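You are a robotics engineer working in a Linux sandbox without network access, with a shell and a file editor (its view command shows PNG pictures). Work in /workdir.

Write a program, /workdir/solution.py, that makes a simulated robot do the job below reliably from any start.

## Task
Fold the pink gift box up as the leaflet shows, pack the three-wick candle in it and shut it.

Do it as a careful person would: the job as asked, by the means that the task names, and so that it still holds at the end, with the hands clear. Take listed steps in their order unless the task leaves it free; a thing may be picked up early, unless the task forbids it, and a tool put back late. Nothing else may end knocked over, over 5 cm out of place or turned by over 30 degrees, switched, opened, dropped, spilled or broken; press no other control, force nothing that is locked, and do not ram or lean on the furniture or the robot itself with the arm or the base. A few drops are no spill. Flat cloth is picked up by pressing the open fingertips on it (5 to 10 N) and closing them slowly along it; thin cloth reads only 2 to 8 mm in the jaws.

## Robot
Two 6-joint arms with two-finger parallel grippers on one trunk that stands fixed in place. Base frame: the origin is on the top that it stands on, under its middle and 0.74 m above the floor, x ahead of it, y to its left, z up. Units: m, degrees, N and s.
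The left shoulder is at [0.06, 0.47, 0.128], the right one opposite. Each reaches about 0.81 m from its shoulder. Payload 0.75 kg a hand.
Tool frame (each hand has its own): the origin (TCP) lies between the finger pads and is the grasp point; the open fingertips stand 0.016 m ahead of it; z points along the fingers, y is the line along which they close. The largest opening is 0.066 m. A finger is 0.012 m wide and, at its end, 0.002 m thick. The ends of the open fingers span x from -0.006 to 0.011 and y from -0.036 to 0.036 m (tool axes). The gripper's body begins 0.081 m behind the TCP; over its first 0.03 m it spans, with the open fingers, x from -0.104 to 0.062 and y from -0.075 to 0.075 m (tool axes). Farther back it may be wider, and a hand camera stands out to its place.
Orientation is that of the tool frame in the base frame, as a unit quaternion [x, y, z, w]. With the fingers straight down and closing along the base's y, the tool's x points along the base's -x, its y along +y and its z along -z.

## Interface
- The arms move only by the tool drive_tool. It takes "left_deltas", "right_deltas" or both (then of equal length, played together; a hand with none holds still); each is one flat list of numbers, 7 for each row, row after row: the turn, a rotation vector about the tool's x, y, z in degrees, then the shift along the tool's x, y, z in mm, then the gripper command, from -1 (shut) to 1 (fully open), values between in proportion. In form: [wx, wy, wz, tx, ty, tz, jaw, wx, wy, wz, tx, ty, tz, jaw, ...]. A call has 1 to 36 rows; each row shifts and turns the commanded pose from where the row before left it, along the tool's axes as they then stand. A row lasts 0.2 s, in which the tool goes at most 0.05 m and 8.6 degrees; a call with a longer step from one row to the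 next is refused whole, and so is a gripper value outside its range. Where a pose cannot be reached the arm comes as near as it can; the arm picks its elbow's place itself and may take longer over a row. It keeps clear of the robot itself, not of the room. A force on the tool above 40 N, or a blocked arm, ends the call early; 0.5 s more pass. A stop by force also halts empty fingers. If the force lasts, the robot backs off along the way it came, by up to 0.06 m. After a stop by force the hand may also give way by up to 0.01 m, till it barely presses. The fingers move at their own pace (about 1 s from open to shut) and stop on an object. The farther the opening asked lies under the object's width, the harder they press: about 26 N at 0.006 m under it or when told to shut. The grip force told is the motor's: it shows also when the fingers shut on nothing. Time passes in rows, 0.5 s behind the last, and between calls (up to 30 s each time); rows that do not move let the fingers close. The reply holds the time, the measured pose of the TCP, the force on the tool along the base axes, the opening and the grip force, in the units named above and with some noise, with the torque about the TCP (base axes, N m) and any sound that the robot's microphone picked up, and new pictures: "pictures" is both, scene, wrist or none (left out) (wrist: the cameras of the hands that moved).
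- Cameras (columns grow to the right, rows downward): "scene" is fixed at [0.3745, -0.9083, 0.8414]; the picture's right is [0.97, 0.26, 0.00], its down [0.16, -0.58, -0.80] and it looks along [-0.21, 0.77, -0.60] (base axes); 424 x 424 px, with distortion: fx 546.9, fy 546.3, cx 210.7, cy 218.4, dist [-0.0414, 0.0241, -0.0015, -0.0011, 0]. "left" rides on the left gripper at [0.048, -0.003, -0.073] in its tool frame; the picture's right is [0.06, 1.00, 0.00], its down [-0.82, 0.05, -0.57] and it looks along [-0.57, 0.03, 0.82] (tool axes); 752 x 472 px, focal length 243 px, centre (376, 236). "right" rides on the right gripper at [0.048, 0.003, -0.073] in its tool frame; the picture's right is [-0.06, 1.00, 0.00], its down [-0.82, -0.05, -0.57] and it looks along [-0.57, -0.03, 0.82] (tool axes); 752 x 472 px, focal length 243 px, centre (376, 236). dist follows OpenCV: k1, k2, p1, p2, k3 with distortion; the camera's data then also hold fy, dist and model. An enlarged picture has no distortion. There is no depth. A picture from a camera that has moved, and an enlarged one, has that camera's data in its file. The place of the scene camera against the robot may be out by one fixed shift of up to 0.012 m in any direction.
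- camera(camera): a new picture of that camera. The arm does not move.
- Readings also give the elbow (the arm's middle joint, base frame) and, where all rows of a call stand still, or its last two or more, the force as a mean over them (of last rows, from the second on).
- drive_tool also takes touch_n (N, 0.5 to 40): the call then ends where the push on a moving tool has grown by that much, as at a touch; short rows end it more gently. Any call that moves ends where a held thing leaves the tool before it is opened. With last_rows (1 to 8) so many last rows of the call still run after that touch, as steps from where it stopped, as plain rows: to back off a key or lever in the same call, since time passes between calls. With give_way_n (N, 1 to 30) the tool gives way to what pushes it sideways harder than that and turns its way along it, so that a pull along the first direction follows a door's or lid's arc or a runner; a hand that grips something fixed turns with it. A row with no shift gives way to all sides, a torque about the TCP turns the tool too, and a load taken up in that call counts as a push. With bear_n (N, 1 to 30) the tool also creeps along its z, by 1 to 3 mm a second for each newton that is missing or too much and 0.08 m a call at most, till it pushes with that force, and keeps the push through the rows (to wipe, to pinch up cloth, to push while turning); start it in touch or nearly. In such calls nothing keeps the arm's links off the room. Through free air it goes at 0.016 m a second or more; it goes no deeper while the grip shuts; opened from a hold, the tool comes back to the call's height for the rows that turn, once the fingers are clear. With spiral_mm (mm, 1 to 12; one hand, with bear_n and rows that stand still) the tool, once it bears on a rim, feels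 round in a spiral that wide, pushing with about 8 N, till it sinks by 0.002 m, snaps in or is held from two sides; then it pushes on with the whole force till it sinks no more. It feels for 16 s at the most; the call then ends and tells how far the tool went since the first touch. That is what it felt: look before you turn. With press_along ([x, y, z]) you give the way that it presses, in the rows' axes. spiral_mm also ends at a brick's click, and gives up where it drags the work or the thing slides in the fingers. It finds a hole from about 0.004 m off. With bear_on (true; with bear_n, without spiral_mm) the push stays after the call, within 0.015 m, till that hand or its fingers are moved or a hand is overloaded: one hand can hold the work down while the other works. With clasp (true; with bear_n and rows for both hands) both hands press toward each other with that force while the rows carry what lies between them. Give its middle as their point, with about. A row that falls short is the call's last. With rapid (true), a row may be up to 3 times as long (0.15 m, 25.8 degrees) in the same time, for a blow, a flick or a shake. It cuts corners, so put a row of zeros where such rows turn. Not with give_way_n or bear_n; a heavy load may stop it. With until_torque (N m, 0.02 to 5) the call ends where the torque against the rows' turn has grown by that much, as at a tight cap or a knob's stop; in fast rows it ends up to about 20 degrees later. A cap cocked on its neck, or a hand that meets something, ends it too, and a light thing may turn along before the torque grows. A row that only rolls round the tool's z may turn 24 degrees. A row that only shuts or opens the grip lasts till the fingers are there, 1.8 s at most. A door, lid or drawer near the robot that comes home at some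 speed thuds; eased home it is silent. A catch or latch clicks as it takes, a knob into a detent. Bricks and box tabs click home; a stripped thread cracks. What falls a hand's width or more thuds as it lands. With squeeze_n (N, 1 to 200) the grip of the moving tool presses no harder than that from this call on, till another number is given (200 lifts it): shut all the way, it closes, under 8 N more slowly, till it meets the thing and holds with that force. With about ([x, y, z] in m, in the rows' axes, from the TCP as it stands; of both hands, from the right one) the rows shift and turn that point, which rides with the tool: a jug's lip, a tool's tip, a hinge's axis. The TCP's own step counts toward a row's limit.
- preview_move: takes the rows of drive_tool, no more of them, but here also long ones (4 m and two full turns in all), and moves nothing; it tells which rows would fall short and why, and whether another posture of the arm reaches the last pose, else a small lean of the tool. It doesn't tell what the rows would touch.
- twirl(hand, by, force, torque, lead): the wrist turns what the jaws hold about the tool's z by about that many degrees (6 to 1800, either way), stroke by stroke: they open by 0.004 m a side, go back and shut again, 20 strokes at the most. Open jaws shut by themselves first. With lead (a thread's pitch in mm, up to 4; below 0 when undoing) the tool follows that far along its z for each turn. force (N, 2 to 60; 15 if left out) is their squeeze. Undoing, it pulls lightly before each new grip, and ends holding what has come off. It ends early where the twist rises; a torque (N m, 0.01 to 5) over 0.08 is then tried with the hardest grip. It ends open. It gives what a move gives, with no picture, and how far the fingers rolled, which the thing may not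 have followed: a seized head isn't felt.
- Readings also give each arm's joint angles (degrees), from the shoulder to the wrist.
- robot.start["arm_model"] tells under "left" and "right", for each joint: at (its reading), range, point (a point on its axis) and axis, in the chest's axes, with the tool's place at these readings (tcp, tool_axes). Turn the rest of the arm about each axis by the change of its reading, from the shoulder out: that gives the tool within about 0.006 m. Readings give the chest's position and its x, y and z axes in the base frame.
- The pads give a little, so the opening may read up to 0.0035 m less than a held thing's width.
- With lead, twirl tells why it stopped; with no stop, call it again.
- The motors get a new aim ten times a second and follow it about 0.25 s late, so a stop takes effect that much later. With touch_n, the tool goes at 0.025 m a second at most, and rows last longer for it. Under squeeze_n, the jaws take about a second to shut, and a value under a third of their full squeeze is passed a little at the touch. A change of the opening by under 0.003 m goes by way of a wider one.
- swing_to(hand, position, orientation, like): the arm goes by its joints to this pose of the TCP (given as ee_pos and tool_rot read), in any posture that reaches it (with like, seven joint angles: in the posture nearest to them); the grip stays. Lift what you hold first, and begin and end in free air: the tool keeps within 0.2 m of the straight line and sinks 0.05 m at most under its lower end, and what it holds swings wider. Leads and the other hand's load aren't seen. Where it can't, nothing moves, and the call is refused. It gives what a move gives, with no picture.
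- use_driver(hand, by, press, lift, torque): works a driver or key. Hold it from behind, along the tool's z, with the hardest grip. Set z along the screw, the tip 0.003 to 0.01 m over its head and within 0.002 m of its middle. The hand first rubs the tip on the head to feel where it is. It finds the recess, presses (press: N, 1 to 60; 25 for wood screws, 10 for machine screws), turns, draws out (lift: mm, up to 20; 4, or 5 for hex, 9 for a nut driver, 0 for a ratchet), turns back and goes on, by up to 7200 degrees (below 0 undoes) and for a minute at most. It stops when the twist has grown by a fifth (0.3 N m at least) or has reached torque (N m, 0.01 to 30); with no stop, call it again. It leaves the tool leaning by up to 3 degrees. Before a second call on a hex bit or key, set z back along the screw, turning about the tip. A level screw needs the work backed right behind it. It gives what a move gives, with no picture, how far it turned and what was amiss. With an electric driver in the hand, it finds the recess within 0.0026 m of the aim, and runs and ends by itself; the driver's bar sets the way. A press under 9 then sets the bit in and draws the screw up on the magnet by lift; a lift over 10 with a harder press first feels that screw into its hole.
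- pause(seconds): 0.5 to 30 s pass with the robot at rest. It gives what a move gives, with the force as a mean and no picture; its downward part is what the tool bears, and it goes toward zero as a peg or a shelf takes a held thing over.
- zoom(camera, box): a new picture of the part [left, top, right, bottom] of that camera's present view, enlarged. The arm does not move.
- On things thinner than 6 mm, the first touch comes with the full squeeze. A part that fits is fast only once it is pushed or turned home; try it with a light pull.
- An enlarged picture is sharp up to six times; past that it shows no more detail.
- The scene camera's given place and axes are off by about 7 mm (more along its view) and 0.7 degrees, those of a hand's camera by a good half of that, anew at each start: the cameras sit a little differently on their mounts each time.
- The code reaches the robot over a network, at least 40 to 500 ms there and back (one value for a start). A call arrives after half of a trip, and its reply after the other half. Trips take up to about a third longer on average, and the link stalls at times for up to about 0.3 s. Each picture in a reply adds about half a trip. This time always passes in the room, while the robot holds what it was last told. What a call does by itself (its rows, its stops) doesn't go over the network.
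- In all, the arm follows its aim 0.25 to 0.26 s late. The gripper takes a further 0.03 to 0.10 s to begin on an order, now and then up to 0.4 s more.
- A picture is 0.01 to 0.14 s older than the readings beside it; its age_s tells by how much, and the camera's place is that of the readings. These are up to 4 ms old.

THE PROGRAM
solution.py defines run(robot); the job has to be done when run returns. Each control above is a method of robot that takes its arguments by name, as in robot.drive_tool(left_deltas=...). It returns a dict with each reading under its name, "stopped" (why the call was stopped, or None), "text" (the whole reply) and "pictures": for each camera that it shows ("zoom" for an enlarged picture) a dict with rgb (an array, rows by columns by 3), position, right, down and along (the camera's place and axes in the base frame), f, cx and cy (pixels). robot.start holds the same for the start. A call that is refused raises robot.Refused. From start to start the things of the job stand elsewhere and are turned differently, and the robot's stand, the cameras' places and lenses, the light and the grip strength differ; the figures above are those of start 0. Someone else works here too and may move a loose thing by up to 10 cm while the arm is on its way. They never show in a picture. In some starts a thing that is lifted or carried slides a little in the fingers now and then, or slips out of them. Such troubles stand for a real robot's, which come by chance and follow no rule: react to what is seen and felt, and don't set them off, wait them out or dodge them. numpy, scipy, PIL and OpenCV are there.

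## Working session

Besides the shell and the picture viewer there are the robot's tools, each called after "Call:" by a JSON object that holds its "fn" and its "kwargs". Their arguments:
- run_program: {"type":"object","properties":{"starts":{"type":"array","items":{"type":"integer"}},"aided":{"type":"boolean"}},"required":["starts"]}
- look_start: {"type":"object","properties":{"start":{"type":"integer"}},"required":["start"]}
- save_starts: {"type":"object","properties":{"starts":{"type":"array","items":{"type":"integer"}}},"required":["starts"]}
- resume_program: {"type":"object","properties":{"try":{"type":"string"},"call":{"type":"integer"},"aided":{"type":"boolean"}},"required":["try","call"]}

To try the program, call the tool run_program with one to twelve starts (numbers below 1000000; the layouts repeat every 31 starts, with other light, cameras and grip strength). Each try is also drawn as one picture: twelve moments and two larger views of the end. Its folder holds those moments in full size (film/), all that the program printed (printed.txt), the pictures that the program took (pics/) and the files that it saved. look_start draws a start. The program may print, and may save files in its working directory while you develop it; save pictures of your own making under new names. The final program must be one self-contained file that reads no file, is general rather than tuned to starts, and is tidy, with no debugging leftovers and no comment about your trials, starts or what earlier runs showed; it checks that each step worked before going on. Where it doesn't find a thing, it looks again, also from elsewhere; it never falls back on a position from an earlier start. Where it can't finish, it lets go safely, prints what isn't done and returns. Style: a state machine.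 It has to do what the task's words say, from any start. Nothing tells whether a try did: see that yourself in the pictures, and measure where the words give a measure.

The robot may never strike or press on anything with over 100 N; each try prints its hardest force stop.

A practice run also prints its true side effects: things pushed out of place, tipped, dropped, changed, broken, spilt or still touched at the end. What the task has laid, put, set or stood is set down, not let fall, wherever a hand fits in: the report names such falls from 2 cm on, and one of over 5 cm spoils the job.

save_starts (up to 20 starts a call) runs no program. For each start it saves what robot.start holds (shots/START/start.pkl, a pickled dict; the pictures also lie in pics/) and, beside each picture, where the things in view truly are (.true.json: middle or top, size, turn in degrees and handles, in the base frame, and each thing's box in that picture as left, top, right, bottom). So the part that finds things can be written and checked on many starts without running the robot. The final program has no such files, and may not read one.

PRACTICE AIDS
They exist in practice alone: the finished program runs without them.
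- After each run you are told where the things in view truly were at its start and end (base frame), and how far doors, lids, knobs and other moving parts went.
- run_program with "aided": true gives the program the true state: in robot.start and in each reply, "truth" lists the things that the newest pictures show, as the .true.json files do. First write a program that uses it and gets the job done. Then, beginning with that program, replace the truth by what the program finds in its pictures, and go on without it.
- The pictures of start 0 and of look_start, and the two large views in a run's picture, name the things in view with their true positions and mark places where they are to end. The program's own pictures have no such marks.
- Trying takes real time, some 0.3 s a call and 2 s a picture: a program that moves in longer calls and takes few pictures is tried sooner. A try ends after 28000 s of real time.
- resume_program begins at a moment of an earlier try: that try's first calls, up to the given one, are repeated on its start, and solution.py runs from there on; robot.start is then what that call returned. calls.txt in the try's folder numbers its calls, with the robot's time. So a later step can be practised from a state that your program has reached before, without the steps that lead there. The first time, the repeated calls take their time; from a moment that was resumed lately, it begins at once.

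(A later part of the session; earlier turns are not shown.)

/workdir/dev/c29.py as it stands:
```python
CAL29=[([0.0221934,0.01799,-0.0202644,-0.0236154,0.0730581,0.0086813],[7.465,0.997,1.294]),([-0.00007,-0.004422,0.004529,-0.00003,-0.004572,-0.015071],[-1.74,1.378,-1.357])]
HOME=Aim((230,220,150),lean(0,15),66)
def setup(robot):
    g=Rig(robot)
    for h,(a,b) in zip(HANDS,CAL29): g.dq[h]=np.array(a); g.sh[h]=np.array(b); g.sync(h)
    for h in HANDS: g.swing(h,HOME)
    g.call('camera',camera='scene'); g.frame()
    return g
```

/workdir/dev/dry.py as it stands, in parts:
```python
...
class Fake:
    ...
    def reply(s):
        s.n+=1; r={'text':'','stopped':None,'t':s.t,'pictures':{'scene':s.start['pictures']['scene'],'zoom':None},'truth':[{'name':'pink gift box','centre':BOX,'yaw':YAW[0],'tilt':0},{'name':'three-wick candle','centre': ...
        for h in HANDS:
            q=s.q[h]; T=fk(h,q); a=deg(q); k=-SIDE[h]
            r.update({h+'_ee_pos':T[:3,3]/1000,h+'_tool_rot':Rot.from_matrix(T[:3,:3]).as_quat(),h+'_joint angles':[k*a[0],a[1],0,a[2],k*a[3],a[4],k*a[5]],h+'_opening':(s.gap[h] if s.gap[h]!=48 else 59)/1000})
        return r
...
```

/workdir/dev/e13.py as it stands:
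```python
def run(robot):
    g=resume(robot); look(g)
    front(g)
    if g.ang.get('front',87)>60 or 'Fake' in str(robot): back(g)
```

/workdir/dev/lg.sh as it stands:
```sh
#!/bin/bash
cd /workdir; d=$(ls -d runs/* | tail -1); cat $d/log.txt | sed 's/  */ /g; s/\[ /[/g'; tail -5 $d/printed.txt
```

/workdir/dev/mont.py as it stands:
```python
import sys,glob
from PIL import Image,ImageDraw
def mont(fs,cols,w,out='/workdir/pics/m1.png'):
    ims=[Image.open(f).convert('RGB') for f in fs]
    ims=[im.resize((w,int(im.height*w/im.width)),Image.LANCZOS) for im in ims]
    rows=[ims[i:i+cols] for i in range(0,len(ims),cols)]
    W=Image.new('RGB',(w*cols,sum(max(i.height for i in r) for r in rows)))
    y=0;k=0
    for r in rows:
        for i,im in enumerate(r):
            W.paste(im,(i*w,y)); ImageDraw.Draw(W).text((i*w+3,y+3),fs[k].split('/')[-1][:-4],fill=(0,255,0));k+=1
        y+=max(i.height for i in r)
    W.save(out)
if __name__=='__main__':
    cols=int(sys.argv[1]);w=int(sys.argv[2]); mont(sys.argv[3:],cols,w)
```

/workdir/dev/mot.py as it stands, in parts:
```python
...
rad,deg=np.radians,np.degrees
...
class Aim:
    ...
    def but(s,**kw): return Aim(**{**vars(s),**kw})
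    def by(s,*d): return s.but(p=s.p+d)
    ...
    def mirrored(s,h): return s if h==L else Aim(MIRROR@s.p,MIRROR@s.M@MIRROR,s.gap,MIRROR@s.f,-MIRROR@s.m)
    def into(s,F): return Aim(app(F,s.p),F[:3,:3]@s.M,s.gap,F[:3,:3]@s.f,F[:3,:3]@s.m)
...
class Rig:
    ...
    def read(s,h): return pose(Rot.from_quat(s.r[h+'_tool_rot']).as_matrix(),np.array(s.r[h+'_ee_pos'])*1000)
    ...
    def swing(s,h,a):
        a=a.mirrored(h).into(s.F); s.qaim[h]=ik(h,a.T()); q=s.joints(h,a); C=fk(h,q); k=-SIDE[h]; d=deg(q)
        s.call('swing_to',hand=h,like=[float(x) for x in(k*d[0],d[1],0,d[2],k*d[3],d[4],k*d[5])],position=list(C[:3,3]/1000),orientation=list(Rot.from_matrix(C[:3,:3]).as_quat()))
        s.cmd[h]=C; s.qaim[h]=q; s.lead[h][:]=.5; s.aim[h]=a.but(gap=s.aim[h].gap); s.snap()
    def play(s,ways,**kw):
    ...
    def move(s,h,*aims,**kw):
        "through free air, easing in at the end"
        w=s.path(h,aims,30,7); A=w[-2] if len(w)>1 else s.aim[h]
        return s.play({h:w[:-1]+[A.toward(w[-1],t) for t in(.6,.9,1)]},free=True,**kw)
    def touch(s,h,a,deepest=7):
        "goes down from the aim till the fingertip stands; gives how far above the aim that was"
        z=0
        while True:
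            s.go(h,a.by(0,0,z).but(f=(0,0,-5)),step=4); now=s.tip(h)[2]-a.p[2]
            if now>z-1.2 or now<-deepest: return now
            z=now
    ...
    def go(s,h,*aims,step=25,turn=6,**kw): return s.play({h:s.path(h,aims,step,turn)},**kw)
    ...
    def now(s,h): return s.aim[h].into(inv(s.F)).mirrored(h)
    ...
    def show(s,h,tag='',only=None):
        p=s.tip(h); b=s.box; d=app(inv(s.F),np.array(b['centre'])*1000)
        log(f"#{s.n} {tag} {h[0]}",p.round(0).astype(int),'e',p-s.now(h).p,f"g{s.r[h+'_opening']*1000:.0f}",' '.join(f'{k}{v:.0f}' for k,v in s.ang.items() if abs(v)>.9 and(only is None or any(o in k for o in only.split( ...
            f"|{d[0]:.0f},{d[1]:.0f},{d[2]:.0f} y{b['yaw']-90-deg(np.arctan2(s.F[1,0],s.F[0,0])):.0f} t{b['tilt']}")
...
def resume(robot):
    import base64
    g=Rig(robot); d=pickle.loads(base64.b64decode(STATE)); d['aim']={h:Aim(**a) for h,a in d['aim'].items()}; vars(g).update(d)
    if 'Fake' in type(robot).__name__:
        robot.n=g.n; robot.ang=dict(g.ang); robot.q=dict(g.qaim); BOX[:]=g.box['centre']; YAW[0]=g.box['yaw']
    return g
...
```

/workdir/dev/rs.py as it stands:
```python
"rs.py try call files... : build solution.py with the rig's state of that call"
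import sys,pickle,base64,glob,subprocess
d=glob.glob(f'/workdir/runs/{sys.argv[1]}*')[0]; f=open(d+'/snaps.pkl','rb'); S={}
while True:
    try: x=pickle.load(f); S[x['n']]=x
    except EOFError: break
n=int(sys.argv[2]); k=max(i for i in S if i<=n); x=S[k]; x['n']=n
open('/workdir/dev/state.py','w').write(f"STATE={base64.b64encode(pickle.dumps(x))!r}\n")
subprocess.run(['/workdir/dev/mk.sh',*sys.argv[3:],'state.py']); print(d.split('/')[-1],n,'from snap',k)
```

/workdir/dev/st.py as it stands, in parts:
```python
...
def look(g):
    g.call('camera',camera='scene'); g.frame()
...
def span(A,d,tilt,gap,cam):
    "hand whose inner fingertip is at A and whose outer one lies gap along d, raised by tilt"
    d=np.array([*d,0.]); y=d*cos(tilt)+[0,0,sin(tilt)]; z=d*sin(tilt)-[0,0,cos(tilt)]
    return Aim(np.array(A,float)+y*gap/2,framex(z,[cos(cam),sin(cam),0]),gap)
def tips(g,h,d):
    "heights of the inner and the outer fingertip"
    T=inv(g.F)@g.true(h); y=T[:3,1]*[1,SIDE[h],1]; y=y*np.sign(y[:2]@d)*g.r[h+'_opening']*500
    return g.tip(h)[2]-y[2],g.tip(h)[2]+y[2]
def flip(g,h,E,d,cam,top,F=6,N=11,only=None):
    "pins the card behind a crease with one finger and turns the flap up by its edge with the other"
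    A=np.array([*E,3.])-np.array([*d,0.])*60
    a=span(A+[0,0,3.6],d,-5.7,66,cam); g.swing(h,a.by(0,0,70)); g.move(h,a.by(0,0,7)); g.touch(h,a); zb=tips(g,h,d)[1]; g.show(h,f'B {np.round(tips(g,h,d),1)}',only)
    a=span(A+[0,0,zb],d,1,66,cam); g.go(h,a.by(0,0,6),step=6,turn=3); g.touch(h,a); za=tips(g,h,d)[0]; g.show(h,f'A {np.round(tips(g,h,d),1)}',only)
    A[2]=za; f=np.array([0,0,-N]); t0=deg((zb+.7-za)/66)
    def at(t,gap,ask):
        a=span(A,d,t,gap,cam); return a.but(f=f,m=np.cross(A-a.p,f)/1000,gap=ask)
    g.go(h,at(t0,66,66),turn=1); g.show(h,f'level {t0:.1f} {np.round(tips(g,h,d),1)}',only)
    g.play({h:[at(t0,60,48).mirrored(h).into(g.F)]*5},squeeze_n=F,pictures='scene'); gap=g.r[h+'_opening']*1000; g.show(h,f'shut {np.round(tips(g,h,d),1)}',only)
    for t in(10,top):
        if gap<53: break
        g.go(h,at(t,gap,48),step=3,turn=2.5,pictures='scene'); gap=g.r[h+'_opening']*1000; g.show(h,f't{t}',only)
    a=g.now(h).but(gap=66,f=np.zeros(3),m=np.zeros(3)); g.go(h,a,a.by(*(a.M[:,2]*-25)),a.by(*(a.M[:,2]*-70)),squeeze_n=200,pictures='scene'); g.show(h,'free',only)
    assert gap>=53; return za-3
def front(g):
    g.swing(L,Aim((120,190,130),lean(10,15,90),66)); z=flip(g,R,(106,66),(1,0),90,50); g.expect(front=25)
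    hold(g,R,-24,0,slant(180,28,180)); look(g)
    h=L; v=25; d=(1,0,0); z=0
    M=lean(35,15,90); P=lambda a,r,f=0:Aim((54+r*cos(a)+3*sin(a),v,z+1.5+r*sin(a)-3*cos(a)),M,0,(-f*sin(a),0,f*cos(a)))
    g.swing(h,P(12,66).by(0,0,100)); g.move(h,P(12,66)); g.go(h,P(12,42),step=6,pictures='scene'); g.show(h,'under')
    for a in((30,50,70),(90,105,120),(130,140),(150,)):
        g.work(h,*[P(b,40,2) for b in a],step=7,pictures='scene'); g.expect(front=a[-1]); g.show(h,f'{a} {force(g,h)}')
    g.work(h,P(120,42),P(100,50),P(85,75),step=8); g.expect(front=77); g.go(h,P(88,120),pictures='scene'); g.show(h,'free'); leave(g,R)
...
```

Call:
{"fn": "resume_program", "kwargs": {"try": "034_start29", "call": 21, "aided": true}}

```text
start 29: the program ran to its end; ended at 49 s after 18 calls; force stops 0; side effects: gift mailer is still touched; picture: runs/036_start29/film.png
truly, at the start (base frame, m): pink gift box middle [0.222, -0.014, 0.002], turned 89.0 degrees; three-wick candle middle [0.108, 0.269, 0.017], turned 28.0 degrees; pink gift box inside top [0.218, -0.014, 0.003], turned 89.0 degrees; pink gift box left front ear middle [0.3, -0.123, 0.002], turned to -0.0 degrees (shut 90.0, open 0.0); pink gift box front wall middle [0.302, -0.014, 0.002], turned to 0.0 degrees (shut 90.0, open 0.0); pink gift box left outer wall middle [0.22, -0.129, 0.002], turned to -0.0 degrees (shut 90.0, open 0.0); pink gift box left wall top middle [0.22, -0.158, 0.002], turned to 0.0 degrees (shut 90.0, open 0.0); pink gift box right front ear middle [0.302, 0.094, 0.002], turned to -0.0 degrees (shut 90.0, open 0.0); pink gift box left inner wall middle [0.22, -0.188, 0.002], turned to 0.0 degrees (shut 90.0, open 0.0); pink gift box left back ear middle [0.141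, -0.121, 0.002], turned to 0.0 degrees (shut 90.0, open 0.0); pink gift box right outer wall middle [0.223, 0.101, 0.002], turned to -0.0 degrees (shut 90.0, open 0.0); pink gift box back wall middle [0.141, -0.013, 0.002], turned to -0.0 degrees (shut 90.0, open 0.0); pink gift box right inner wall middle [0.223, 0.161, 0.002], turned to 0.0 degrees (shut 90.0, open 0.0); pink gift box right wall top middle [0.223, 0.131, 0.002], turned to 0.0 degrees (shut 90.0, open 0.0); pink gift box right back ear middle [0.143, 0.096, 0.002], turned to 0.0 degrees (shut 90.0, open 0.0); pink gift box left lid wing middle [0.06, -0.108, 0.002], turned to 0.0 degrees (shut 90.0, open 0.0)
truly, at the end (base frame, m): pink gift box middle [0.227, -0.004, 0.002], turned 130.0 degrees; three-wick candle middle [0.108, 0.269, 0.017], turned 28.0 degrees; pink gift box inside top [0.224, -0.007, 0.003], turned 130.0 degrees; pink gift box left front ear middle [0.357, -0.036, 0.004], turned to 0.1 degrees (shut 90.0, open 0.0); pink gift box front wall middle [0.288, 0.047, 0.004], turned to 4.8 degrees (shut 90.0, open 0.0); pink gift box left outer wall middle [0.301, -0.092, 0.002], turned to 0.1 degrees (shut 90.0, open 0.0); pink gift box left wall top middle [0.32, -0.115, 0.002], turned to 0.7 degrees (shut 90.0, open 0.0); pink gift box right front ear middle [0.217, 0.129, 0.004], turned to 0.1 degrees (shut 90.0, open 0.0); pink gift box left inner wall middle [0.339, -0.137, 0.002], turned to -0.0 degrees (shut 90.0, open 0.0); pink gift box left back ear middle [0.236, -0.138, 0.002], turned to 0.1 degrees (shut 90.0, open 0.0); pink gift box right outer wall middle [0.153, 0.083, 0.002], turned to 0.2 degrees (shut 90.0, open 0.0); pink gift box back wall middle [0.165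, -0.056, 0.002], turned to -0.0 degrees (shut 90.0, open 0.0); pink gift box right wall top middle [0.133, 0.106, 0.002], turned to 0.6 degrees (shut 90.0, open 0.0); pink gift box right inner wall middle [0.114, 0.129, 0.002], turned to -0.0 degrees (shut 90.0, open 0.0); pink gift box left lid wing middle [0.166, -0.181, 0.002], turned to 0.0 degrees (shut 90.0, open 0.0); pink gift box lid middle [0.105, -0.107, 0.002], turned to -0.0 degrees (shut 90.0, open 0.0)
truly, parts that move: pink gift box left front ear turns from 90 (shut) to 0 (open) degrees: -0 at the start, -0 to 0.1 on the way, 0.1 at the end; pink gift box front wall turns from 90 (shut) to 0 (open) degrees: 0 at the start, 0 to 19.8 on the way, 4.8 at the end; pink gift box left outer wall turns from 90 (shut) to 0 (open) degrees: -0 at the start, -0 to 0.1 on the way, 0.1 at the end; pink gift box left wall top turns from 90 (shut) to 0 (open) degrees: 0 at the start, 0 to 0.7 on the way, 0.7 at the end; pink gift box right front ear turns from 90 (shut) to 0 (open) degrees: -0 at the start, -0 to 0.1 on the way, 0.1 at the end; pink gift box left inner wall turns from 90 (shut) to 0 (open) degrees: 0 at the start, 0 to 0 on the way, -0 at the end; pink gift box left back ear turns from 90 (shut) to 0 (open) degrees: 0 at the start, 0 to 0.1 on the way, 0.1 at the end; pink gift box right outer wall turns from 90 (shut) to 0 (open) degrees: -0 at the start, -0 to 0.2 on the way, 0.2 at the end
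```

```bash
cd /workdir/dev; ./lg.sh; d=$(ls -d ../runs/* | tail -1); ls $d/pics | grep png; python3 mont.py 3 400 $d/pics/*zoom*.png
```

```text
378.3943272460531 173.4318295926395
378.10856806619205 172.23174613202897
#27 12 t=40.8 [1.8 13.6] ff=5.2 op=60.5 ang=16.4 f=[9.4, 12.8, 20.9] r [75 67 8] e [-0.6 1.5 -0.3] g60 front16 |1,-1,2 y0 t0
377.7307191345452 171.59023254035998
#30 14 t=42.6 [1.8 15.7] ff=4.6 op=60.5 ang=18.5 f=[9.3, 12.0, 20.8] r [74 67 9] e [-0.7 1.5 -0.3] g60 front18 |1,-1,2 y0 t0
377.21008374385707 170.80276095048305
#33 15 t=44.3 [1.8 16.6] ff=4.2 op=60.3 ang=19.7 f=[10.1, 12.5, 20.1] r [74 68 9] e [-0.9 1.5 -0.4] g60 front20 |0,0,2 y0 t0
377.2177948422504 170.3971923894352
#36 16 t=46.1 [2. 17.2] ff=0.0 op=58.3 ang=4.8 f=[7.4, 7.5, 20.2] r [73 68 10] e [-2. 1.5 -0.5] g58 front5 |1,0,2 y0 t0
377.0263303069976 170.20657835352603
#39 17 t=47.8 [1.8 14.6] ff=0.0 op=48.4 ang=4.8 f=[4.3, 4.0, 22.2] r [69 67 8] e [-5.7 1.4 -2.4] g48 front5 |1,0,2 y0 t0
029_scene.png
031_left.png
032_zoom.png
035_left.png
036_zoom.png
038_left.png
039_zoom.png
041_left.png
042_zoom.png
045_left.png
046_zoom.png
048_left.png
049_zoom.png
```

View /workdir/pics/m1.png

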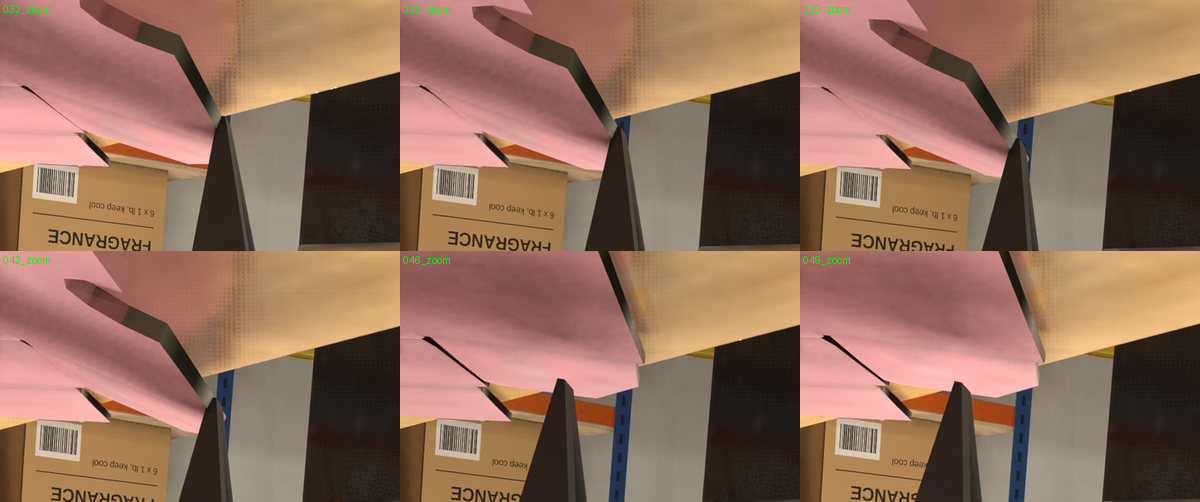

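```bash
cd /workdir/dev; python3 - <<'E'
s=open('st.py').read()
s=s.replace("def flip(g,h,E,d,cam,top,F=6,N=11","def flip(g,h,E,d,cam,top,F=9,N=11")
s=s.replace("at(t0,60,48)","at(t0,60,0)").replace("for t in(10,top):","for t in(10,20,35,top):").replace("at(t,gap,48),step=3,turn=2.5","at(t,gap,0),step=3,turn=2.5").replace("g.show(h,f't{t}',only)","g.show(h,f\"t{t} {g.r[h+'_finger_force']}\",only)")
open('st.py','w').write(s)
E
sed -i 's/s.gap\[h\]!=48 else 59/s.gap[h]!=0 else 59/' dry.py; python3 rs.py 032 11 mot.py geo.py c29.py st.py e13.py; python3 dry.py | head -3
```

```text
032_start29 11 from snap 10
#32 line 254 front l:shank/front=-5
#35 line 256 front l:shank/front=-4
#63 line 270 back r:shank/back=-3 r:shank/lid=-3 r:shank/bearR=-6 r:rail/wingR=6 r:cam/wingR=-8 r:shank/wingR=-6
```

Call:
{"fn": "resume_program", "kwargs": {"try": "032_start29", "call": 11, "aided": true}}

```text
start 29: the program crashed; ended at 40 s after 12 calls; force stops 0; side effects: none; picture: runs/037_start29/film.png
truly, at the start (base frame, m): pink gift box middle [0.222, -0.014, 0.002], turned 89.0 degrees; three-wick candle middle [0.108, 0.269, 0.017], turned 28.0 degrees; pink gift box inside top [0.218, -0.014, 0.003], turned 89.0 degrees; pink gift box left front ear middle [0.3, -0.123, 0.002], turned to -0.0 degrees (shut 90.0, open 0.0); pink gift box front wall middle [0.302, -0.014, 0.002], turned to 0.0 degrees (shut 90.0, open 0.0); pink gift box left outer wall middle [0.22, -0.129, 0.002], turned to -0.0 degrees (shut 90.0, open 0.0); pink gift box left wall top middle [0.22, -0.158, 0.002], turned to 0.0 degrees (shut 90.0, open 0.0); pink gift box right front ear middle [0.302, 0.094, 0.002], turned to -0.0 degrees (shut 90.0, open 0.0); pink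 gift box left inner wall middle [0.22, -0.188, 0.002], turned to 0.0 degrees (shut 90.0, open 0.0); pink gift box left back ear middle [0.141, -0.121, 0.002], turned to 0.0 degrees (shut 90.0, open 0.0); pink gift box right outer wall middle [0.223, 0.101, 0.002], turned to -0.0 degrees (shut 90.0, open 0.0); pink gift box back wall middle [0.141, -0.013, 0.002], turned to -0.0 degrees (shut 90.0, open 0.0); pink gift box right inner wall middle [0.223, 0.161, 0.002], turned to 0.0 degrees (shut 90.0, open 0.0); pink gift box right wall top middle [0.223, 0.131, 0.002], turned to 0.0 degrees (shut 90.0, open 0.0); pink gift box right back ear middle [0.143, 0.096, 0.002], turned to 0.0 degrees (shut 90.0, open 0.0); pink gift box left lid wing middle [0.06, -0.108, 0.002], turned to 0.0 degrees (shut 90.0, open 0.0)
truly, at the end (base frame, m): pink gift box middle [0.226, -0.005, 0.002], turned 130.0 degrees; three-wick candle middle [0.108, 0.269, 0.017], turned 28.0 degrees; pink gift box inside top [0.223, -0.008, 0.003], turned 130.0 degrees; pink gift box left front ear middle [0.356, -0.037, 0.004], turned to 0.1 degrees (shut 90.0, open 0.0); pink gift box left outer wall middle [0.3, -0.093, 0.002], turned to 0.1 degrees (shut 90.0, open 0.0); pink gift box front wall middle [0.287, 0.047, 0.004], turned to 4.9 degrees (shut 90.0, open 0.0); pink gift box left wall top middle [0.32, -0.116, 0.002], turned to 0.7 degrees (shut 90.0, open 0.0); pink gift box left inner wall middle [0.339, -0.138, 0.002], turned to -0.0 degrees (shut 90.0, open 0.0); pink gift box left back ear middle [0.236, -0.139, 0.002], turned to 0.1 degrees (shut 90.0, open 0.0); pink gift box back wall middle [0.164, -0.057, 0.002], turned to -0.0 degrees (shut 90.0, open 0.0); pink gift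 box right front ear middle [0.216, 0.129, 0.004], turned to 0.1 degrees (shut 90.0, open 0.0); pink gift box right inner wall middle [0.113, 0.128, 0.002], turned to -0.0 degrees (shut 90.0, open 0.0); pink gift box right wall top middle [0.132, 0.105, 0.002], turned to 0.5 degrees (shut 90.0, open 0.0); pink gift box right outer wall middle [0.151, 0.082, 0.002], turned to 0.1 degrees (shut 90.0, open 0.0); pink gift box left lid wing middle [0.166, -0.182, 0.002], turned to 0.1 degrees (shut 90.0, open 0.0); pink gift box lid middle [0.104, -0.108, 0.002], turned to 0.0 degrees (shut 90.0, open 0.0)
truly, parts that move: pink gift box left front ear turns from 90 (shut) to 0 (open) degrees: -0 at the start, -0 to 0.1 on the way, 0.1 at the end; pink gift box front wall turns from 90 (shut) to 0 (open) degrees: 0 at the start, 0 to 13.7 on the way, 4.9 at the end; pink gift box left outer wall turns from 90 (shut) to 0 (open) degrees: -0 at the start, -0 to 0.1 on the way, 0.1 at the end; pink gift box left wall top turns from 90 (shut) to 0 (open) degrees: 0 at the start, 0 to 0.7 on the way, 0.7 at the end; pink gift box right front ear turns from 90 (shut) to 0 (open) degrees: -0 at the start, -0 to 0.1 on the way, 0.1 at the end; pink gift box left inner wall turns from 90 (shut) to 0 (open) degrees: 0 at the start, 0 to 0 on the way, -0 at the end; pink gift box left back ear turns from 90 (shut) to 0 (open) degrees: 0 at the start, 0 to 0.1 on the way, 0.1 at the end; pink gift box right outer wall turns from 90 (shut) to 0 (open) degrees: -0 at the start, -0 to 0.3 on the way, 0.1 at the end
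Traceback (most recent call last):
  File "solution.py", line 284, in run
    front(g)
    ~~~~~^^^
  File "solution.py", line 250, in front
    g.swing(L,Aim((120,190,130),lean(10,15,90),66)); z=flip(g,R,(106,66),(1,0),90,50); g.expect(front=25)
                                                       ~~~~^^^^^^^^^^^^^^^^^^^^^^^^^^
  File "solution.py", line 248, in flip
    assert gap>=53; return za-3
           ^^^^^^^
AssertionError
```

```bash
cd /workdir/dev; ./lg.sh
```

```text
#16 B [6.3 -0.7] r [77 67 3] e [-1.5 1.4 -0.5] g65 |0,0,2 y0 t0
#18 A [1.7 2.4] r [79 67 2] e [-0.4 0.9 -0.8] g66 |1,-1,2 y1 t0
#19 level -1.5 [1.7 -0.5] r [77 67 1] e [-1.8 1.3 -0.3] g65 |0,0,2 y0 t0
#20 shut [1.5 -0.3] r [76 67 1] e [-0.4 1.3 -0.3] g62 |-1,-1,2 y0 t0
#21 t10 5.2 r [75 67 7] e [-1.7 1.4 -0.5] g61 front14 |-1,-1,2 y0 t0
#22 t20 0.0 r [68 67 9] e [-7.2 1.2 -3.4] g45 front5 |2,1,2 y0 t0
#23 free r [48 67 70] e [-3.1 0.6 -8. ] g66 front5 |0,0,2 y0 t0
                                                       ~~~~^^^^^^^^^^^^^^^^^^^^^^^^^^
  File "solution.py", line 248, in flip
    assert gap>=53; return za-3
           ^^^^^^^
AssertionError
```

```bash
cd /workdir/dev; cat > e15.py <<'E'
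def run(robot):
    g=resume(robot); h=R; d=(1,0); cam=90; A=np.array([46,66,1.7]); f=np.array([0,0,-13.])
    def at(t,gap,ask):
        a=span(A,d,t,gap,cam); return a.but(f=f,m=np.cross(A-a.p,f)/1000,gap=ask)
    def sh(t): g.show(h,f"{t} {np.round(tips(g,h,d),1)} ff={g.r[h+'_finger_force']} op={g.r[h+'_opening']*1000:.1f} f={g.r[h+'_ft_force'][2]}")
    g.play({h:[at(-1.5,60,0).mirrored(h).into(g.F)]*5},squeeze_n=13,pictures='scene'); sh('shut')
    for k,t in enumerate((3,7,11,15,19,23,28,34,42,50)):
        g.go(h,at(t,60,0),step=3,turn=2,pictures='scene',**({'squeeze_n':13+.1*k} if k>2 else {})); sh(t)
        if g.r[h+'_opening']<.051: break
E
python3 rs.py 037 19 mot.py geo.py c29.py st.py e15.py
```

```text
037_start29 19 from snap 19
```

Call:
{"fn": "resume_program", "kwargs": {"try": "037_start29", "call": 19, "aided": true}}

```text
start 29: the program ran to its end; ended at 40 s after 6 calls; force stops 0; side effects: gift mailer is still touched; picture: runs/038_start29/film.png
truly, at the start (base frame, m): pink gift box middle [0.222, -0.014, 0.002], turned 89.0 degrees; three-wick candle middle [0.108, 0.269, 0.017], turned 28.0 degrees; pink gift box inside top [0.218, -0.014, 0.003], turned 89.0 degrees; pink gift box left front ear middle [0.3, -0.123, 0.002], turned to -0.0 degrees (shut 90.0, open 0.0); pink gift box front wall middle [0.302, -0.014, 0.002], turned to 0.0 degrees (shut 90.0, open 0.0); pink gift box left outer wall middle [0.22, -0.129, 0.002], turned to -0.0 degrees (shut 90.0, open 0.0); pink gift box left wall top middle [0.22, -0.158, 0.002], turned to 0.0 degrees (shut 90.0, open 0.0); pink gift box right front ear middle [0.302, 0.094, 0.002], turned to -0.0 degrees (shut 90.0, open 0.0); pink gift box left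 inner wall middle [0.22, -0.188, 0.002], turned to 0.0 degrees (shut 90.0, open 0.0); pink gift box left back ear middle [0.141, -0.121, 0.002], turned to 0.0 degrees (shut 90.0, open 0.0); pink gift box right outer wall middle [0.223, 0.101, 0.002], turned to -0.0 degrees (shut 90.0, open 0.0); pink gift box back wall middle [0.141, -0.013, 0.002], turned to -0.0 degrees (shut 90.0, open 0.0); pink gift box right inner wall middle [0.223, 0.161, 0.002], turned to 0.0 degrees (shut 90.0, open 0.0); pink gift box right wall top middle [0.223, 0.131, 0.002], turned to 0.0 degrees (shut 90.0, open 0.0); pink gift box right back ear middle [0.143, 0.096, 0.002], turned to 0.0 degrees (shut 90.0, open 0.0); pink gift box left lid wing middle [0.06, -0.108, 0.002], turned to 0.0 degrees (shut 90.0, open 0.0)
truly, at the end (base frame, m): pink gift box middle [0.227, -0.003, 0.002], turned 130.0 degrees; three-wick candle middle [0.108, 0.269, 0.017], turned 28.0 degrees; pink gift box inside top [0.224, -0.006, 0.003], turned 130.0 degrees; pink gift box left front ear middle [0.358, -0.035, 0.003], turned to 0.1 degrees (shut 90.0, open 0.0); pink gift box front wall middle [0.289, 0.048, 0.003], turned to 3.5 degrees (shut 90.0, open 0.0); pink gift box left outer wall middle [0.302, -0.091, 0.002], turned to 0.1 degrees (shut 90.0, open 0.0); pink gift box left wall top middle [0.321, -0.114, 0.002], turned to 0.7 degrees (shut 90.0, open 0.0); pink gift box left inner wall middle [0.34, -0.136, 0.002], turned to -0.0 degrees (shut 90.0, open 0.0); pink gift box left back ear middle [0.237, -0.137, 0.002], turned to 0.1 degrees (shut 90.0, open 0.0); pink gift box back wall middle [0.166, -0.056, 0.002], turned to -0.0 degrees (shut 90.0, open 0.0); pink gift box right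 front ear middle [0.218, 0.13, 0.003], turned to 0.1 degrees (shut 90.0, open 0.0); pink gift box right inner wall middle [0.115, 0.13, 0.002], turned to -0.0 degrees (shut 90.0, open 0.0); pink gift box right wall top middle [0.134, 0.107, 0.002], turned to 0.6 degrees (shut 90.0, open 0.0); pink gift box right outer wall middle [0.153, 0.084, 0.002], turned to 0.3 degrees (shut 90.0, open 0.0); pink gift box left lid wing middle [0.167, -0.181, 0.002], turned to 0.0 degrees (shut 90.0, open 0.0); pink gift box lid middle [0.106, -0.106, 0.002], turned to 0.0 degrees (shut 90.0, open 0.0)
truly, parts that move: pink gift box left front ear turns from 90 (shut) to 0 (open) degrees: -0 at the start, -0 to 0.1 on the way, 0.1 at the end; pink gift box front wall turns from 90 (shut) to 0 (open) degrees: 0 at the start, 0 to 19.1 on the way, 3.5 at the end; pink gift box left outer wall turns from 90 (shut) to 0 (open) degrees: -0 at the start, -0 to 0.1 on the way, 0.1 at the end; pink gift box left wall top turns from 90 (shut) to 0 (open) degrees: 0 at the start, 0 to 0.7 on the way, 0.7 at the end; pink gift box right front ear turns from 90 (shut) to 0 (open) degrees: -0 at the start, -0 to 0.1 on the way, 0.1 at the end; pink gift box left inner wall turns from 90 (shut) to 0 (open) degrees: 0 at the start, 0 to 0 on the way, -0 at the end; pink gift box left back ear turns from 90 (shut) to 0 (open) degrees: 0 at the start, 0 to 0.1 on the way, 0.1 at the end; pink gift box right outer wall turns from 90 (shut) to 0 (open) degrees: -0 at the start, -0 to 0.3 on the way, 0.3 at the end
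```

```bash
cd /workdir/dev; ./lg.sh
```

```text
#20 shut [1.6 -0.4] ff=11.3 op=61.5 f=24.3 r [75 67 1] e [-0.8 1.2 -0.3] g62 |-1,-1,2 y0 t0
#21 3 [1.8 4.2] ff=11.2 op=61.0 f=24.0 r [75 67 3] e [-0.9 1.2 -0.2] g61 front6 |-1,-1,2 y0 t0
#22 7 [1.6 8.6] ff=12.3 op=61.4 f=23.3 r [75 67 5] e [-0.9 1.5 -0.2] g61 front10 |-1,-1,2 y0 t0
#23 11 [1.6 12.3] ff=11.9 op=60.7 f=23.5 r [74 68 7] e [-1.3 1.5 -0.5] g61 front15 |-1,-1,2 y0 t0
#24 15 [1.8 16.4] ff=10.6 op=60.2 f=24.1 r [73 68 9] e [-1.5 1.8 -0.4] g60 front19 |-1,-1,2 y0 t0
#25 19 [1.6 14.2] ff=0.2 op=43.6 f=21.6 r [66 68 8] e [-8.2 1.5 -3.6] g44 front4 |1,-1,1 y0 t0
```

```bash
cd /workdir; python3 -c "
import cv2,numpy as np
o=[]
for n in(32,36,39,42):
    im=cv2.imread(f'runs/036_start29/pics/0{n}_zoom.png'); H,W=im.shape[:2]
    c=im[int(H*.3):int(H*.85),int(W*.4):int(W*.68)][::-1,::-1]; c=(255*(c/255.)**.6).astype('u1'); o.append(cv2.resize(c,None,fx=300/c.shape[1],fy=300/c.shape[1],interpolation=cv2.INTER_CUBIC))
print(im.shape); cv2.imwrite('pics/m1.png',np.hstack(o))"
```

```text
(472, 752, 3)
```

View /workdir/pics/m1.png

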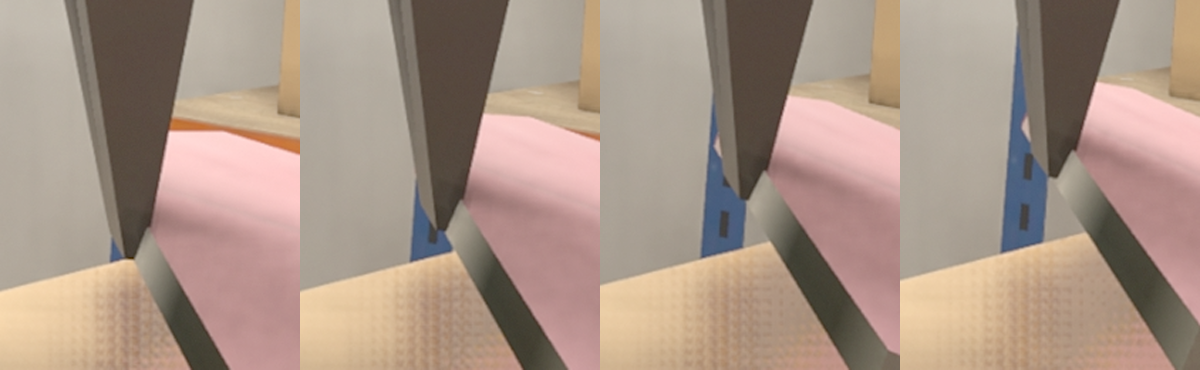

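```bash
cd /workdir/dev; cat > e15.py <<'E'
def run(robot):
    g=resume(robot); h=R; d=(1,0); cam=90; A=np.array([46,66,1.7]); f=np.array([0,0,-11.])
    def at(t,gap,ask):
        a=span(A,d,t,gap,cam); return a.but(f=f,m=np.cross(A-a.p,f)/1000,gap=ask)
    def sh(t): g.show(h,f"{t} {np.round(tips(g,h,d),1)} ff={g.r[h+'_finger_force']} op={g.r[h+'_opening']*1000:.1f} f={g.r[h+'_ft_force']}")
    for rep in range(3):
        a=span(A,d,-1.5,66,cam); g.go(h,g.now(h).but(f=np.zeros(3),m=np.zeros(3)).by(0,0,12),a.by(0,0,20),squeeze_n=200); look(g); g.move(h,a.by(0,0,7)); g.go(h,a,at(-1.5,66,66),step=4)
        g.play({h:[at(-1.5,60,0).mirrored(h).into(g.F)]*5},squeeze_n=8,pictures='scene'); sh('shut')
        for k,t in enumerate((10,15,20,27,35,43,50)):
            g.go(h,at(t,60,0),step=3,turn=2.5,pictures='scene'); sh(t)
            if g.r[h+'_opening']<.051: break
        else: break
E
python3 rs.py 038 25 mot.py geo.py c29.py st.py e15.py
```

```text
038_start29 25 from snap 25
```

Call:
{"fn": "resume_program", "kwargs": {"try": "038_start29", "call": 25, "aided": true}}

```text
start 29: the program ran to its end; ended at 85 s after 24 calls; force stops 0; side effects: gift mailer is still touched; gift mailer front is still touched; picture: runs/039_start29/film.png
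truly, at the start (base frame, m): pink gift box middle [0.222, -0.014, 0.002], turned 89.0 degrees; three-wick candle middle [0.108, 0.269, 0.017], turned 28.0 degrees; pink gift box inside top [0.218, -0.014, 0.003], turned 89.0 degrees; pink gift box left front ear middle [0.3, -0.123, 0.002], turned to -0.0 degrees (shut 90.0, open 0.0); pink gift box front wall middle [0.302, -0.014, 0.002], turned to 0.0 degrees (shut 90.0, open 0.0); pink gift box left outer wall middle [0.22, -0.129, 0.002], turned to -0.0 degrees (shut 90.0, open 0.0); pink gift box left wall top middle [0.22, -0.158, 0.002], turned to 0.0 degrees (shut 90.0, open 0.0); pink gift box right front ear middle [0.302, 0.094, 0.002], turned to -0.0 degrees (shut 90.0, open 0.0); pink gift box left inner wall middle [0.22, -0.188, 0.002], turned to 0.0 degrees (shut 90.0, open 0.0); pink gift box left back ear middle [0.141, -0.121, 0.002], turned to 0.0 degrees (shut 90.0, open 0.0); pink gift box right outer wall middle [0.223, 0.101, 0.002], turned to -0.0 degrees (shut 90.0, open 0.0); pink gift box back wall middle [0.141, -0.013, 0.002], turned to -0.0 degrees (shut 90.0, open 0.0); pink gift box right inner wall middle [0.223, 0.161, 0.002], turned to 0.0 degrees (shut 90.0, open 0.0); pink gift box right wall top middle [0.223, 0.131, 0.002], turned to 0.0 degrees (shut 90.0, open 0.0); pink gift box right back ear middle [0.143, 0.096, 0.002], turned to 0.0 degrees (shut 90.0, open 0.0); pink gift box left lid wing middle [0.06, -0.108, 0.002], turned to 0.0 degrees (shut 90.0, open 0.0)
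truly, at the end (base frame, m): pink gift box middle [0.24, 0.014, 0.002], turned 131.0 degrees; three-wick candle middle [0.108, 0.269, 0.017], turned 28.0 degrees; pink gift box inside top [0.237, 0.012, 0.003], turned 131.0 degrees; pink gift box left front ear middle [0.359, -0.026, 0.025], turned to 0.1 degrees (shut 90.0, open 0.0); pink gift box front wall middle [0.287, 0.056, 0.026], turned to 70.0 degrees (shut 90.0, open 0.0); pink gift box left outer wall middle [0.316, -0.072, 0.002], turned to 0.1 degrees (shut 90.0, open 0.0); pink gift box left inner wall middle [0.355, -0.117, 0.002], turned to -0.0 degrees (shut 90.0, open 0.0); pink gift box right front ear middle [0.216, 0.137, 0.025], turned to 0.1 degrees (shut 90.0, open 0.0); pink gift box left back ear middle [0.252, -0.119, 0.002], turned to 0.5 degrees (shut 90.0, open 0.0); pink gift box back wall middle [0.179, -0.039, 0.002], turned to -0.0 degrees (shut 90.0, open 0.0); pink gift box right inner wall middle [0.125, 0.145, 0.002], turned to -0.0 degrees (shut 90.0, open 0.0); pink gift box right wall top middle [0.144, 0.123, 0.002], turned to 0.4 degrees (shut 90.0, open 0.0); pink gift box right outer wall middle [0.164, 0.101, 0.002], turned to 0.4 degrees (shut 90.0, open 0.0); pink gift box right back ear middle [0.109, 0.043, 0.002], turned to 0.1 degrees (shut 90.0, open 0.0); pink gift box left lid wing middle [0.183, -0.164, 0.002], turned to 0.0 degrees (shut 90.0, open 0.0); pink gift box lid middle [0.12, -0.091, 0.002], turned to 0.0 degrees (shut 90.0, open 0.0)
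truly, parts that move: pink gift box left front ear turns from 90 (shut) to 0 (open) degrees: -0 at the start, -0 to 0.1 on the way, 0.1 at the end; pink gift box front wall turns from 90 (shut) to 0 (open) degrees: 0 at the start, 0 to 70 on the way, 70 at the end; pink gift box left outer wall turns from 90 (shut) to 0 (open) degrees: -0 at the start, -0 to 0.8 on the way, 0.1 at the end; pink gift box left wall top turns from 90 (shut) to 0 (open) degrees: 0 at the start, 0 to 0.7 on the way, 0.5 at the end; pink gift box right front ear turns from 90 (shut) to 0 (open) degrees: -0 at the start, -0 to 0.1 on the way, 0.1 at the end; pink gift box left inner wall turns from 90 (shut) to 0 (open) degrees: 0 at the start, 0 to 0 on the way, -0 at the end; pink gift box left back ear turns from 90 (shut) to 0 (open) degrees: 0 at the start, 0 to 0.5 on the way, 0.5 at the end; pink gift box right outer wall turns from 90 (shut) to 0 (open) degrees: -0 at the start, -0 to 0.5 on the way, 0.4 at the end
```

```bash
cd /workdir/dev; ./lg.sh
```

```text
#30 shut [1.9 0.4] ff=8.7 op=59.8 f=[0.4, -2.3, 15.2] r [75 66 1] e [-0.6 0.3 0.2] g60 front4 |0,-0,2 y0 t0
#31 10 [1.7 11.4] ff=6.9 op=59.3 f=[10.4, 13.8, 20.1] r [74 67 7] e [-1.1 0.9 -0.3] g59 front16 |0,-0,2 y0 t0
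#32 15 [1.8 15.9] ff=5.8 op=59.0 f=[9.4, 14.2, 19.8] r [74 67 9] e [-1.2 0.6 -0.6] g59 front21 |-1,1,2 y0 t0
#33 20 [1.9 20.8] ff=9.8 op=58.0 f=[9.4, 12.6, 18.6] r [73 67 11] e [-1.5 1. -0.6] g58 front27 |-1,1,2 y0 t0
#34 27 [2.1 27.1] ff=6.9 op=57.6 f=[8.9, 13.1, 18.1] r [71 67 15] e [-2. 1.2 -0.7] g58 front34 |-1,1,2 y0 t0
#35 35 [2.2 33.3] ff=6.3 op=55.7 f=[9.7, 13.4, 17.8] r [69 67 18] e [-1.6 1.3 -1.1] g56 front43 |-1,1,2 y0 t0
#36 43 [2.7 38.1] ff=6.3 op=52.6 f=[7.5, 11.6, 13.2] r [67 67 20] e [-0.6 1. -1.8] g53 front50 |-1,1,2 y-1 t0
#37 50 [2.8 40.3] ff=8.6 op=49.9 f=[6.4, 7.9, 13.9] r [65 67 22] e [-0.1 1.1 -3.1] g50 front53 |-4,0,2 y-1 t0
STOPPED stopped in row 4 (right hand): the held thing left the tool; the commanded pose is now the
#42 shut [1.8 0.2] ff=6.9 op=52.1 f=[2.0, 0.8, 16.7] r [74 66 1] e [-2.2 -0.3 0.1] g52 front26 |1,1,2 y0 t0
#43 10 [1.8 9.7] ff=6.1 op=50.5 f=[7.8, 11.2, 16.7] r [73 66 6] e [-2.9 0. -1.2] g50 front39 |1,1,2 y0 t0
#48 shut [1.8 -0.1] ff=3.6 op=47.7 f=[5.5, 8.5, 19.7] r [72 65 1] e [-3.5 -1. -0.1] g48 front47 |3,2,2 y0 t0
#49 10 [1.9 6.1] ff=4.0 op=29.8 f=[3.4, 5.4, 17.7] r [69 64 4] e [-6.6 -2. -2.9] g30 front68 |8,3,2 y0 t0
```

```bash
cd /workdir/dev
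python3 - <<'E'
s=open('st.py').read()
i=s.index('def flip'); j=s.index('def front')
new='''def flip(g,h,E,d,cam,top,F=8,N=11,only=None):
    "pins the card behind a crease with one finger and turns the flap up by its edge with the other"
    A=np.array([*E,3.])-np.array([*d,0.])*59
    a=span(A+[0,0,3.6],d,-5.7,66,cam); g.swing(h,a.by(0,0,70)); g.move(h,a.by(0,0,7)); g.touch(h,a); zb=tips(g,h,d)[1]
    a=span(A+[0,0,zb],d,1,66,cam); g.go(h,a.by(0,0,6),step=6,turn=3); g.touch(h,a); za=tips(g,h,d)[0]
    A[2]=za; f=np.array([0,0,-N]); t0=deg((zb+.7-za)/66); g.show(h,f'level {za:.1f} {zb:.1f}',only)
    def at(t,gap,ask):
        a=span(A,d,t,gap,cam); return a.but(f=f,m=np.cross(A-a.p,f)/1000,gap=ask)
    for attempt in range(3):
        g.go(h,at(t0,66,66),step=4,turn=1)
        g.play({h:[at(t0,60,40).mirrored(h).into(g.F)]*5},squeeze_n=F,pictures='scene'); gap=g.r[h+'_opening']*1000; g.show(h,'shut',only)
        for t in(top/2,top):
            if gap<50: break
            g.go(h,at(t,gap-1,40),step=3,turn=2.5,pictures='scene'); gap=g.r[h+'_opening']*1000; g.show(h,f"t{t}",only)
        a=g.now(h).but(gap=66); g.go(h,a,a,squeeze_n=200); a=a.but(f=np.zeros(3),m=np.zeros(3)); g.go(h,a,a.by(*(a.M[:,2]*-20)),a.by(*(a.M[:,2]*-55)),step=15); look(g); g.show(h,'free',only)
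        if gap>=48: return za-3
        a=span(A,d,t0,66,cam); g.go(h,a.by(0,0,40)); g.move(h,a.by(0,0,7)); g.go(h,a,step=4)
    assert 0
'''
s=s[:i]+new+s[j:]
s=s.replace("flip(g,R,(106,66),(1,0),90,50)","flip(g,R,(106,66),(1,0),90,42)").replace("180,35)","180,30)")
open('st.py','w').write(s)
E
sed -i 's/s.gap\[h\]!=0 else 59/s.gap[h]!=40 else 59/' dry.py; python3 rs.py 032 11 mot.py geo.py c29.py st.py e13.py; python3 dry.py | head -3
```

```text
032_start29 11 from snap 10
#32 line 257 front l:shank/front=-5
#35 line 259 front l:shank/front=-4
#63 line 273 back r:shank/back=-3 r:shank/lid=-3 r:shank/bearR=-6 r:rail/wingR=6 r:cam/wingR=-8 r:shank/wingR=-6
```

Call:
{"fn": "resume_program", "kwargs": {"try": "032_start29", "call": 11, "aided": true}}

```text
start 29: the program ran to its end; ended at 170 s after 76 calls; force stops 0; side effects: none; picture: runs/040_start29/film.png
truly, at the start (base frame, m): pink gift box middle [0.222, -0.014, 0.002], turned 89.0 degrees; three-wick candle middle [0.108, 0.269, 0.017], turned 28.0 degrees; pink gift box inside top [0.218, -0.014, 0.003], turned 89.0 degrees; pink gift box left front ear middle [0.3, -0.123, 0.002], turned to -0.0 degrees (shut 90.0, open 0.0); pink gift box front wall middle [0.302, -0.014, 0.002], turned to 0.0 degrees (shut 90.0, open 0.0); pink gift box left outer wall middle [0.22, -0.129, 0.002], turned to -0.0 degrees (shut 90.0, open 0.0); pink gift box left wall top middle [0.22, -0.158, 0.002], turned to 0.0 degrees (shut 90.0, open 0.0); pink gift box right front ear middle [0.302, 0.094, 0.002], turned to -0.0 degrees (shut 90.0, open 0.0); pink gift box left inner wall middle [0.22, -0.188, 0.002], turned to 0.0 degrees (shut 90.0, open 0.0); pink gift box left back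 ear middle [0.141, -0.121, 0.002], turned to 0.0 degrees (shut 90.0, open 0.0); pink gift box right outer wall middle [0.223, 0.101, 0.002], turned to -0.0 degrees (shut 90.0, open 0.0); pink gift box back wall middle [0.141, -0.013, 0.002], turned to -0.0 degrees (shut 90.0, open 0.0); pink gift box right inner wall middle [0.223, 0.161, 0.002], turned to 0.0 degrees (shut 90.0, open 0.0); pink gift box right wall top middle [0.223, 0.131, 0.002], turned to 0.0 degrees (shut 90.0, open 0.0); pink gift box right back ear middle [0.143, 0.096, 0.002], turned to 0.0 degrees (shut 90.0, open 0.0); pink gift box left lid wing middle [0.06, -0.108, 0.002], turned to 0.0 degrees (shut 90.0, open 0.0)
truly, at the end (base frame, m): pink gift box middle [0.209, -0.008, 0.002], turned 123.0 degrees; three-wick candle middle [0.108, 0.269, 0.017], turned 28.0 degrees; pink gift box inside top [0.205, -0.01, 0.003], turned 123.0 degrees; pink gift box left back ear middle [0.198, -0.138, 0.016], turned to 38.8 degrees (shut 90.0, open 0.0); pink gift box left lid wing middle [0.126, -0.176, 0.002], turned to 0.1 degrees (shut 90.0, open 0.0); pink gift box left outer wall middle [0.271, -0.104, 0.002], turned to 0.1 degrees (shut 90.0, open 0.0); pink gift box left wall top middle [0.287, -0.129, 0.002], turned to 0.5 degrees (shut 90.0, open 0.0); pink gift box left inner wall middle [0.303, -0.154, 0.002], turned to -0.0 degrees (shut 90.0, open 0.0); pink gift box back wall middle [0.141, -0.052, 0.002], turned to -0.0 degrees (shut 90.0, open 0.0); pink gift box lid middle [0.075, -0.095, 0.002], turned to 0.0 degrees (shut 90.0, open 0.0); pink gift box right front ear middle [0.201, 0.116, 0.026], turned to -1.6 degrees (shut 90.0, open 0.0); pink gift box front wall middle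 [0.26, 0.025, 0.027], turned to 74.7 degrees (shut 90.0, open 0.0); pink gift box left front ear middle [0.319, -0.066, 0.026], turned to -1.6 degrees (shut 90.0, open 0.0); pink gift box tuck flap middle [0.012, -0.135, 0.002], turned to -0.0 degrees (shut 90.0, open 0.0); pink gift box right outer wall middle [0.146, 0.089, 0.002], turned to 0.7 degrees (shut 90.0, open 0.0); pink gift box right wall top middle [0.13, 0.114, 0.002], turned to 0.4 degrees (shut 90.0, open 0.0)
truly, parts that move: pink gift box left front ear turns from 90 (shut) to 0 (open) degrees: -0 at the start, -10.1 to 0.1 on the way, -1.6 at the end; pink gift box front wall turns from 90 (shut) to 0 (open) degrees: 0 at the start, 0 to 140.5 on the way, 74.7 at the end; pink gift box left outer wall turns from 90 (shut) to 0 (open) degrees: -0 at the start, -0 to 1 on the way, 0.1 at the end; pink gift box left wall top turns from 90 (shut) to 0 (open) degrees: 0 at the start, 0 to 0.7 on the way, 0.5 at the end; pink gift box right front ear turns from 90 (shut) to 0 (open) degrees: -0 at the start, -10.1 to 0.1 on the way, -1.6 at the end; pink gift box left inner wall turns from 90 (shut) to 0 (open) degrees: 0 at the start, 0 to 0 on the way, -0 at the end; pink gift box left back ear turns from 90 (shut) to 0 (open) degrees: 0 at the start, 0 to 94.9 on the way, 38.8 at the end; pink gift box right outer wall turns from 90 (shut) to 0 (open) degrees: -0 at the start, -0 to 0.9 on the way, 0.7 at the end
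```

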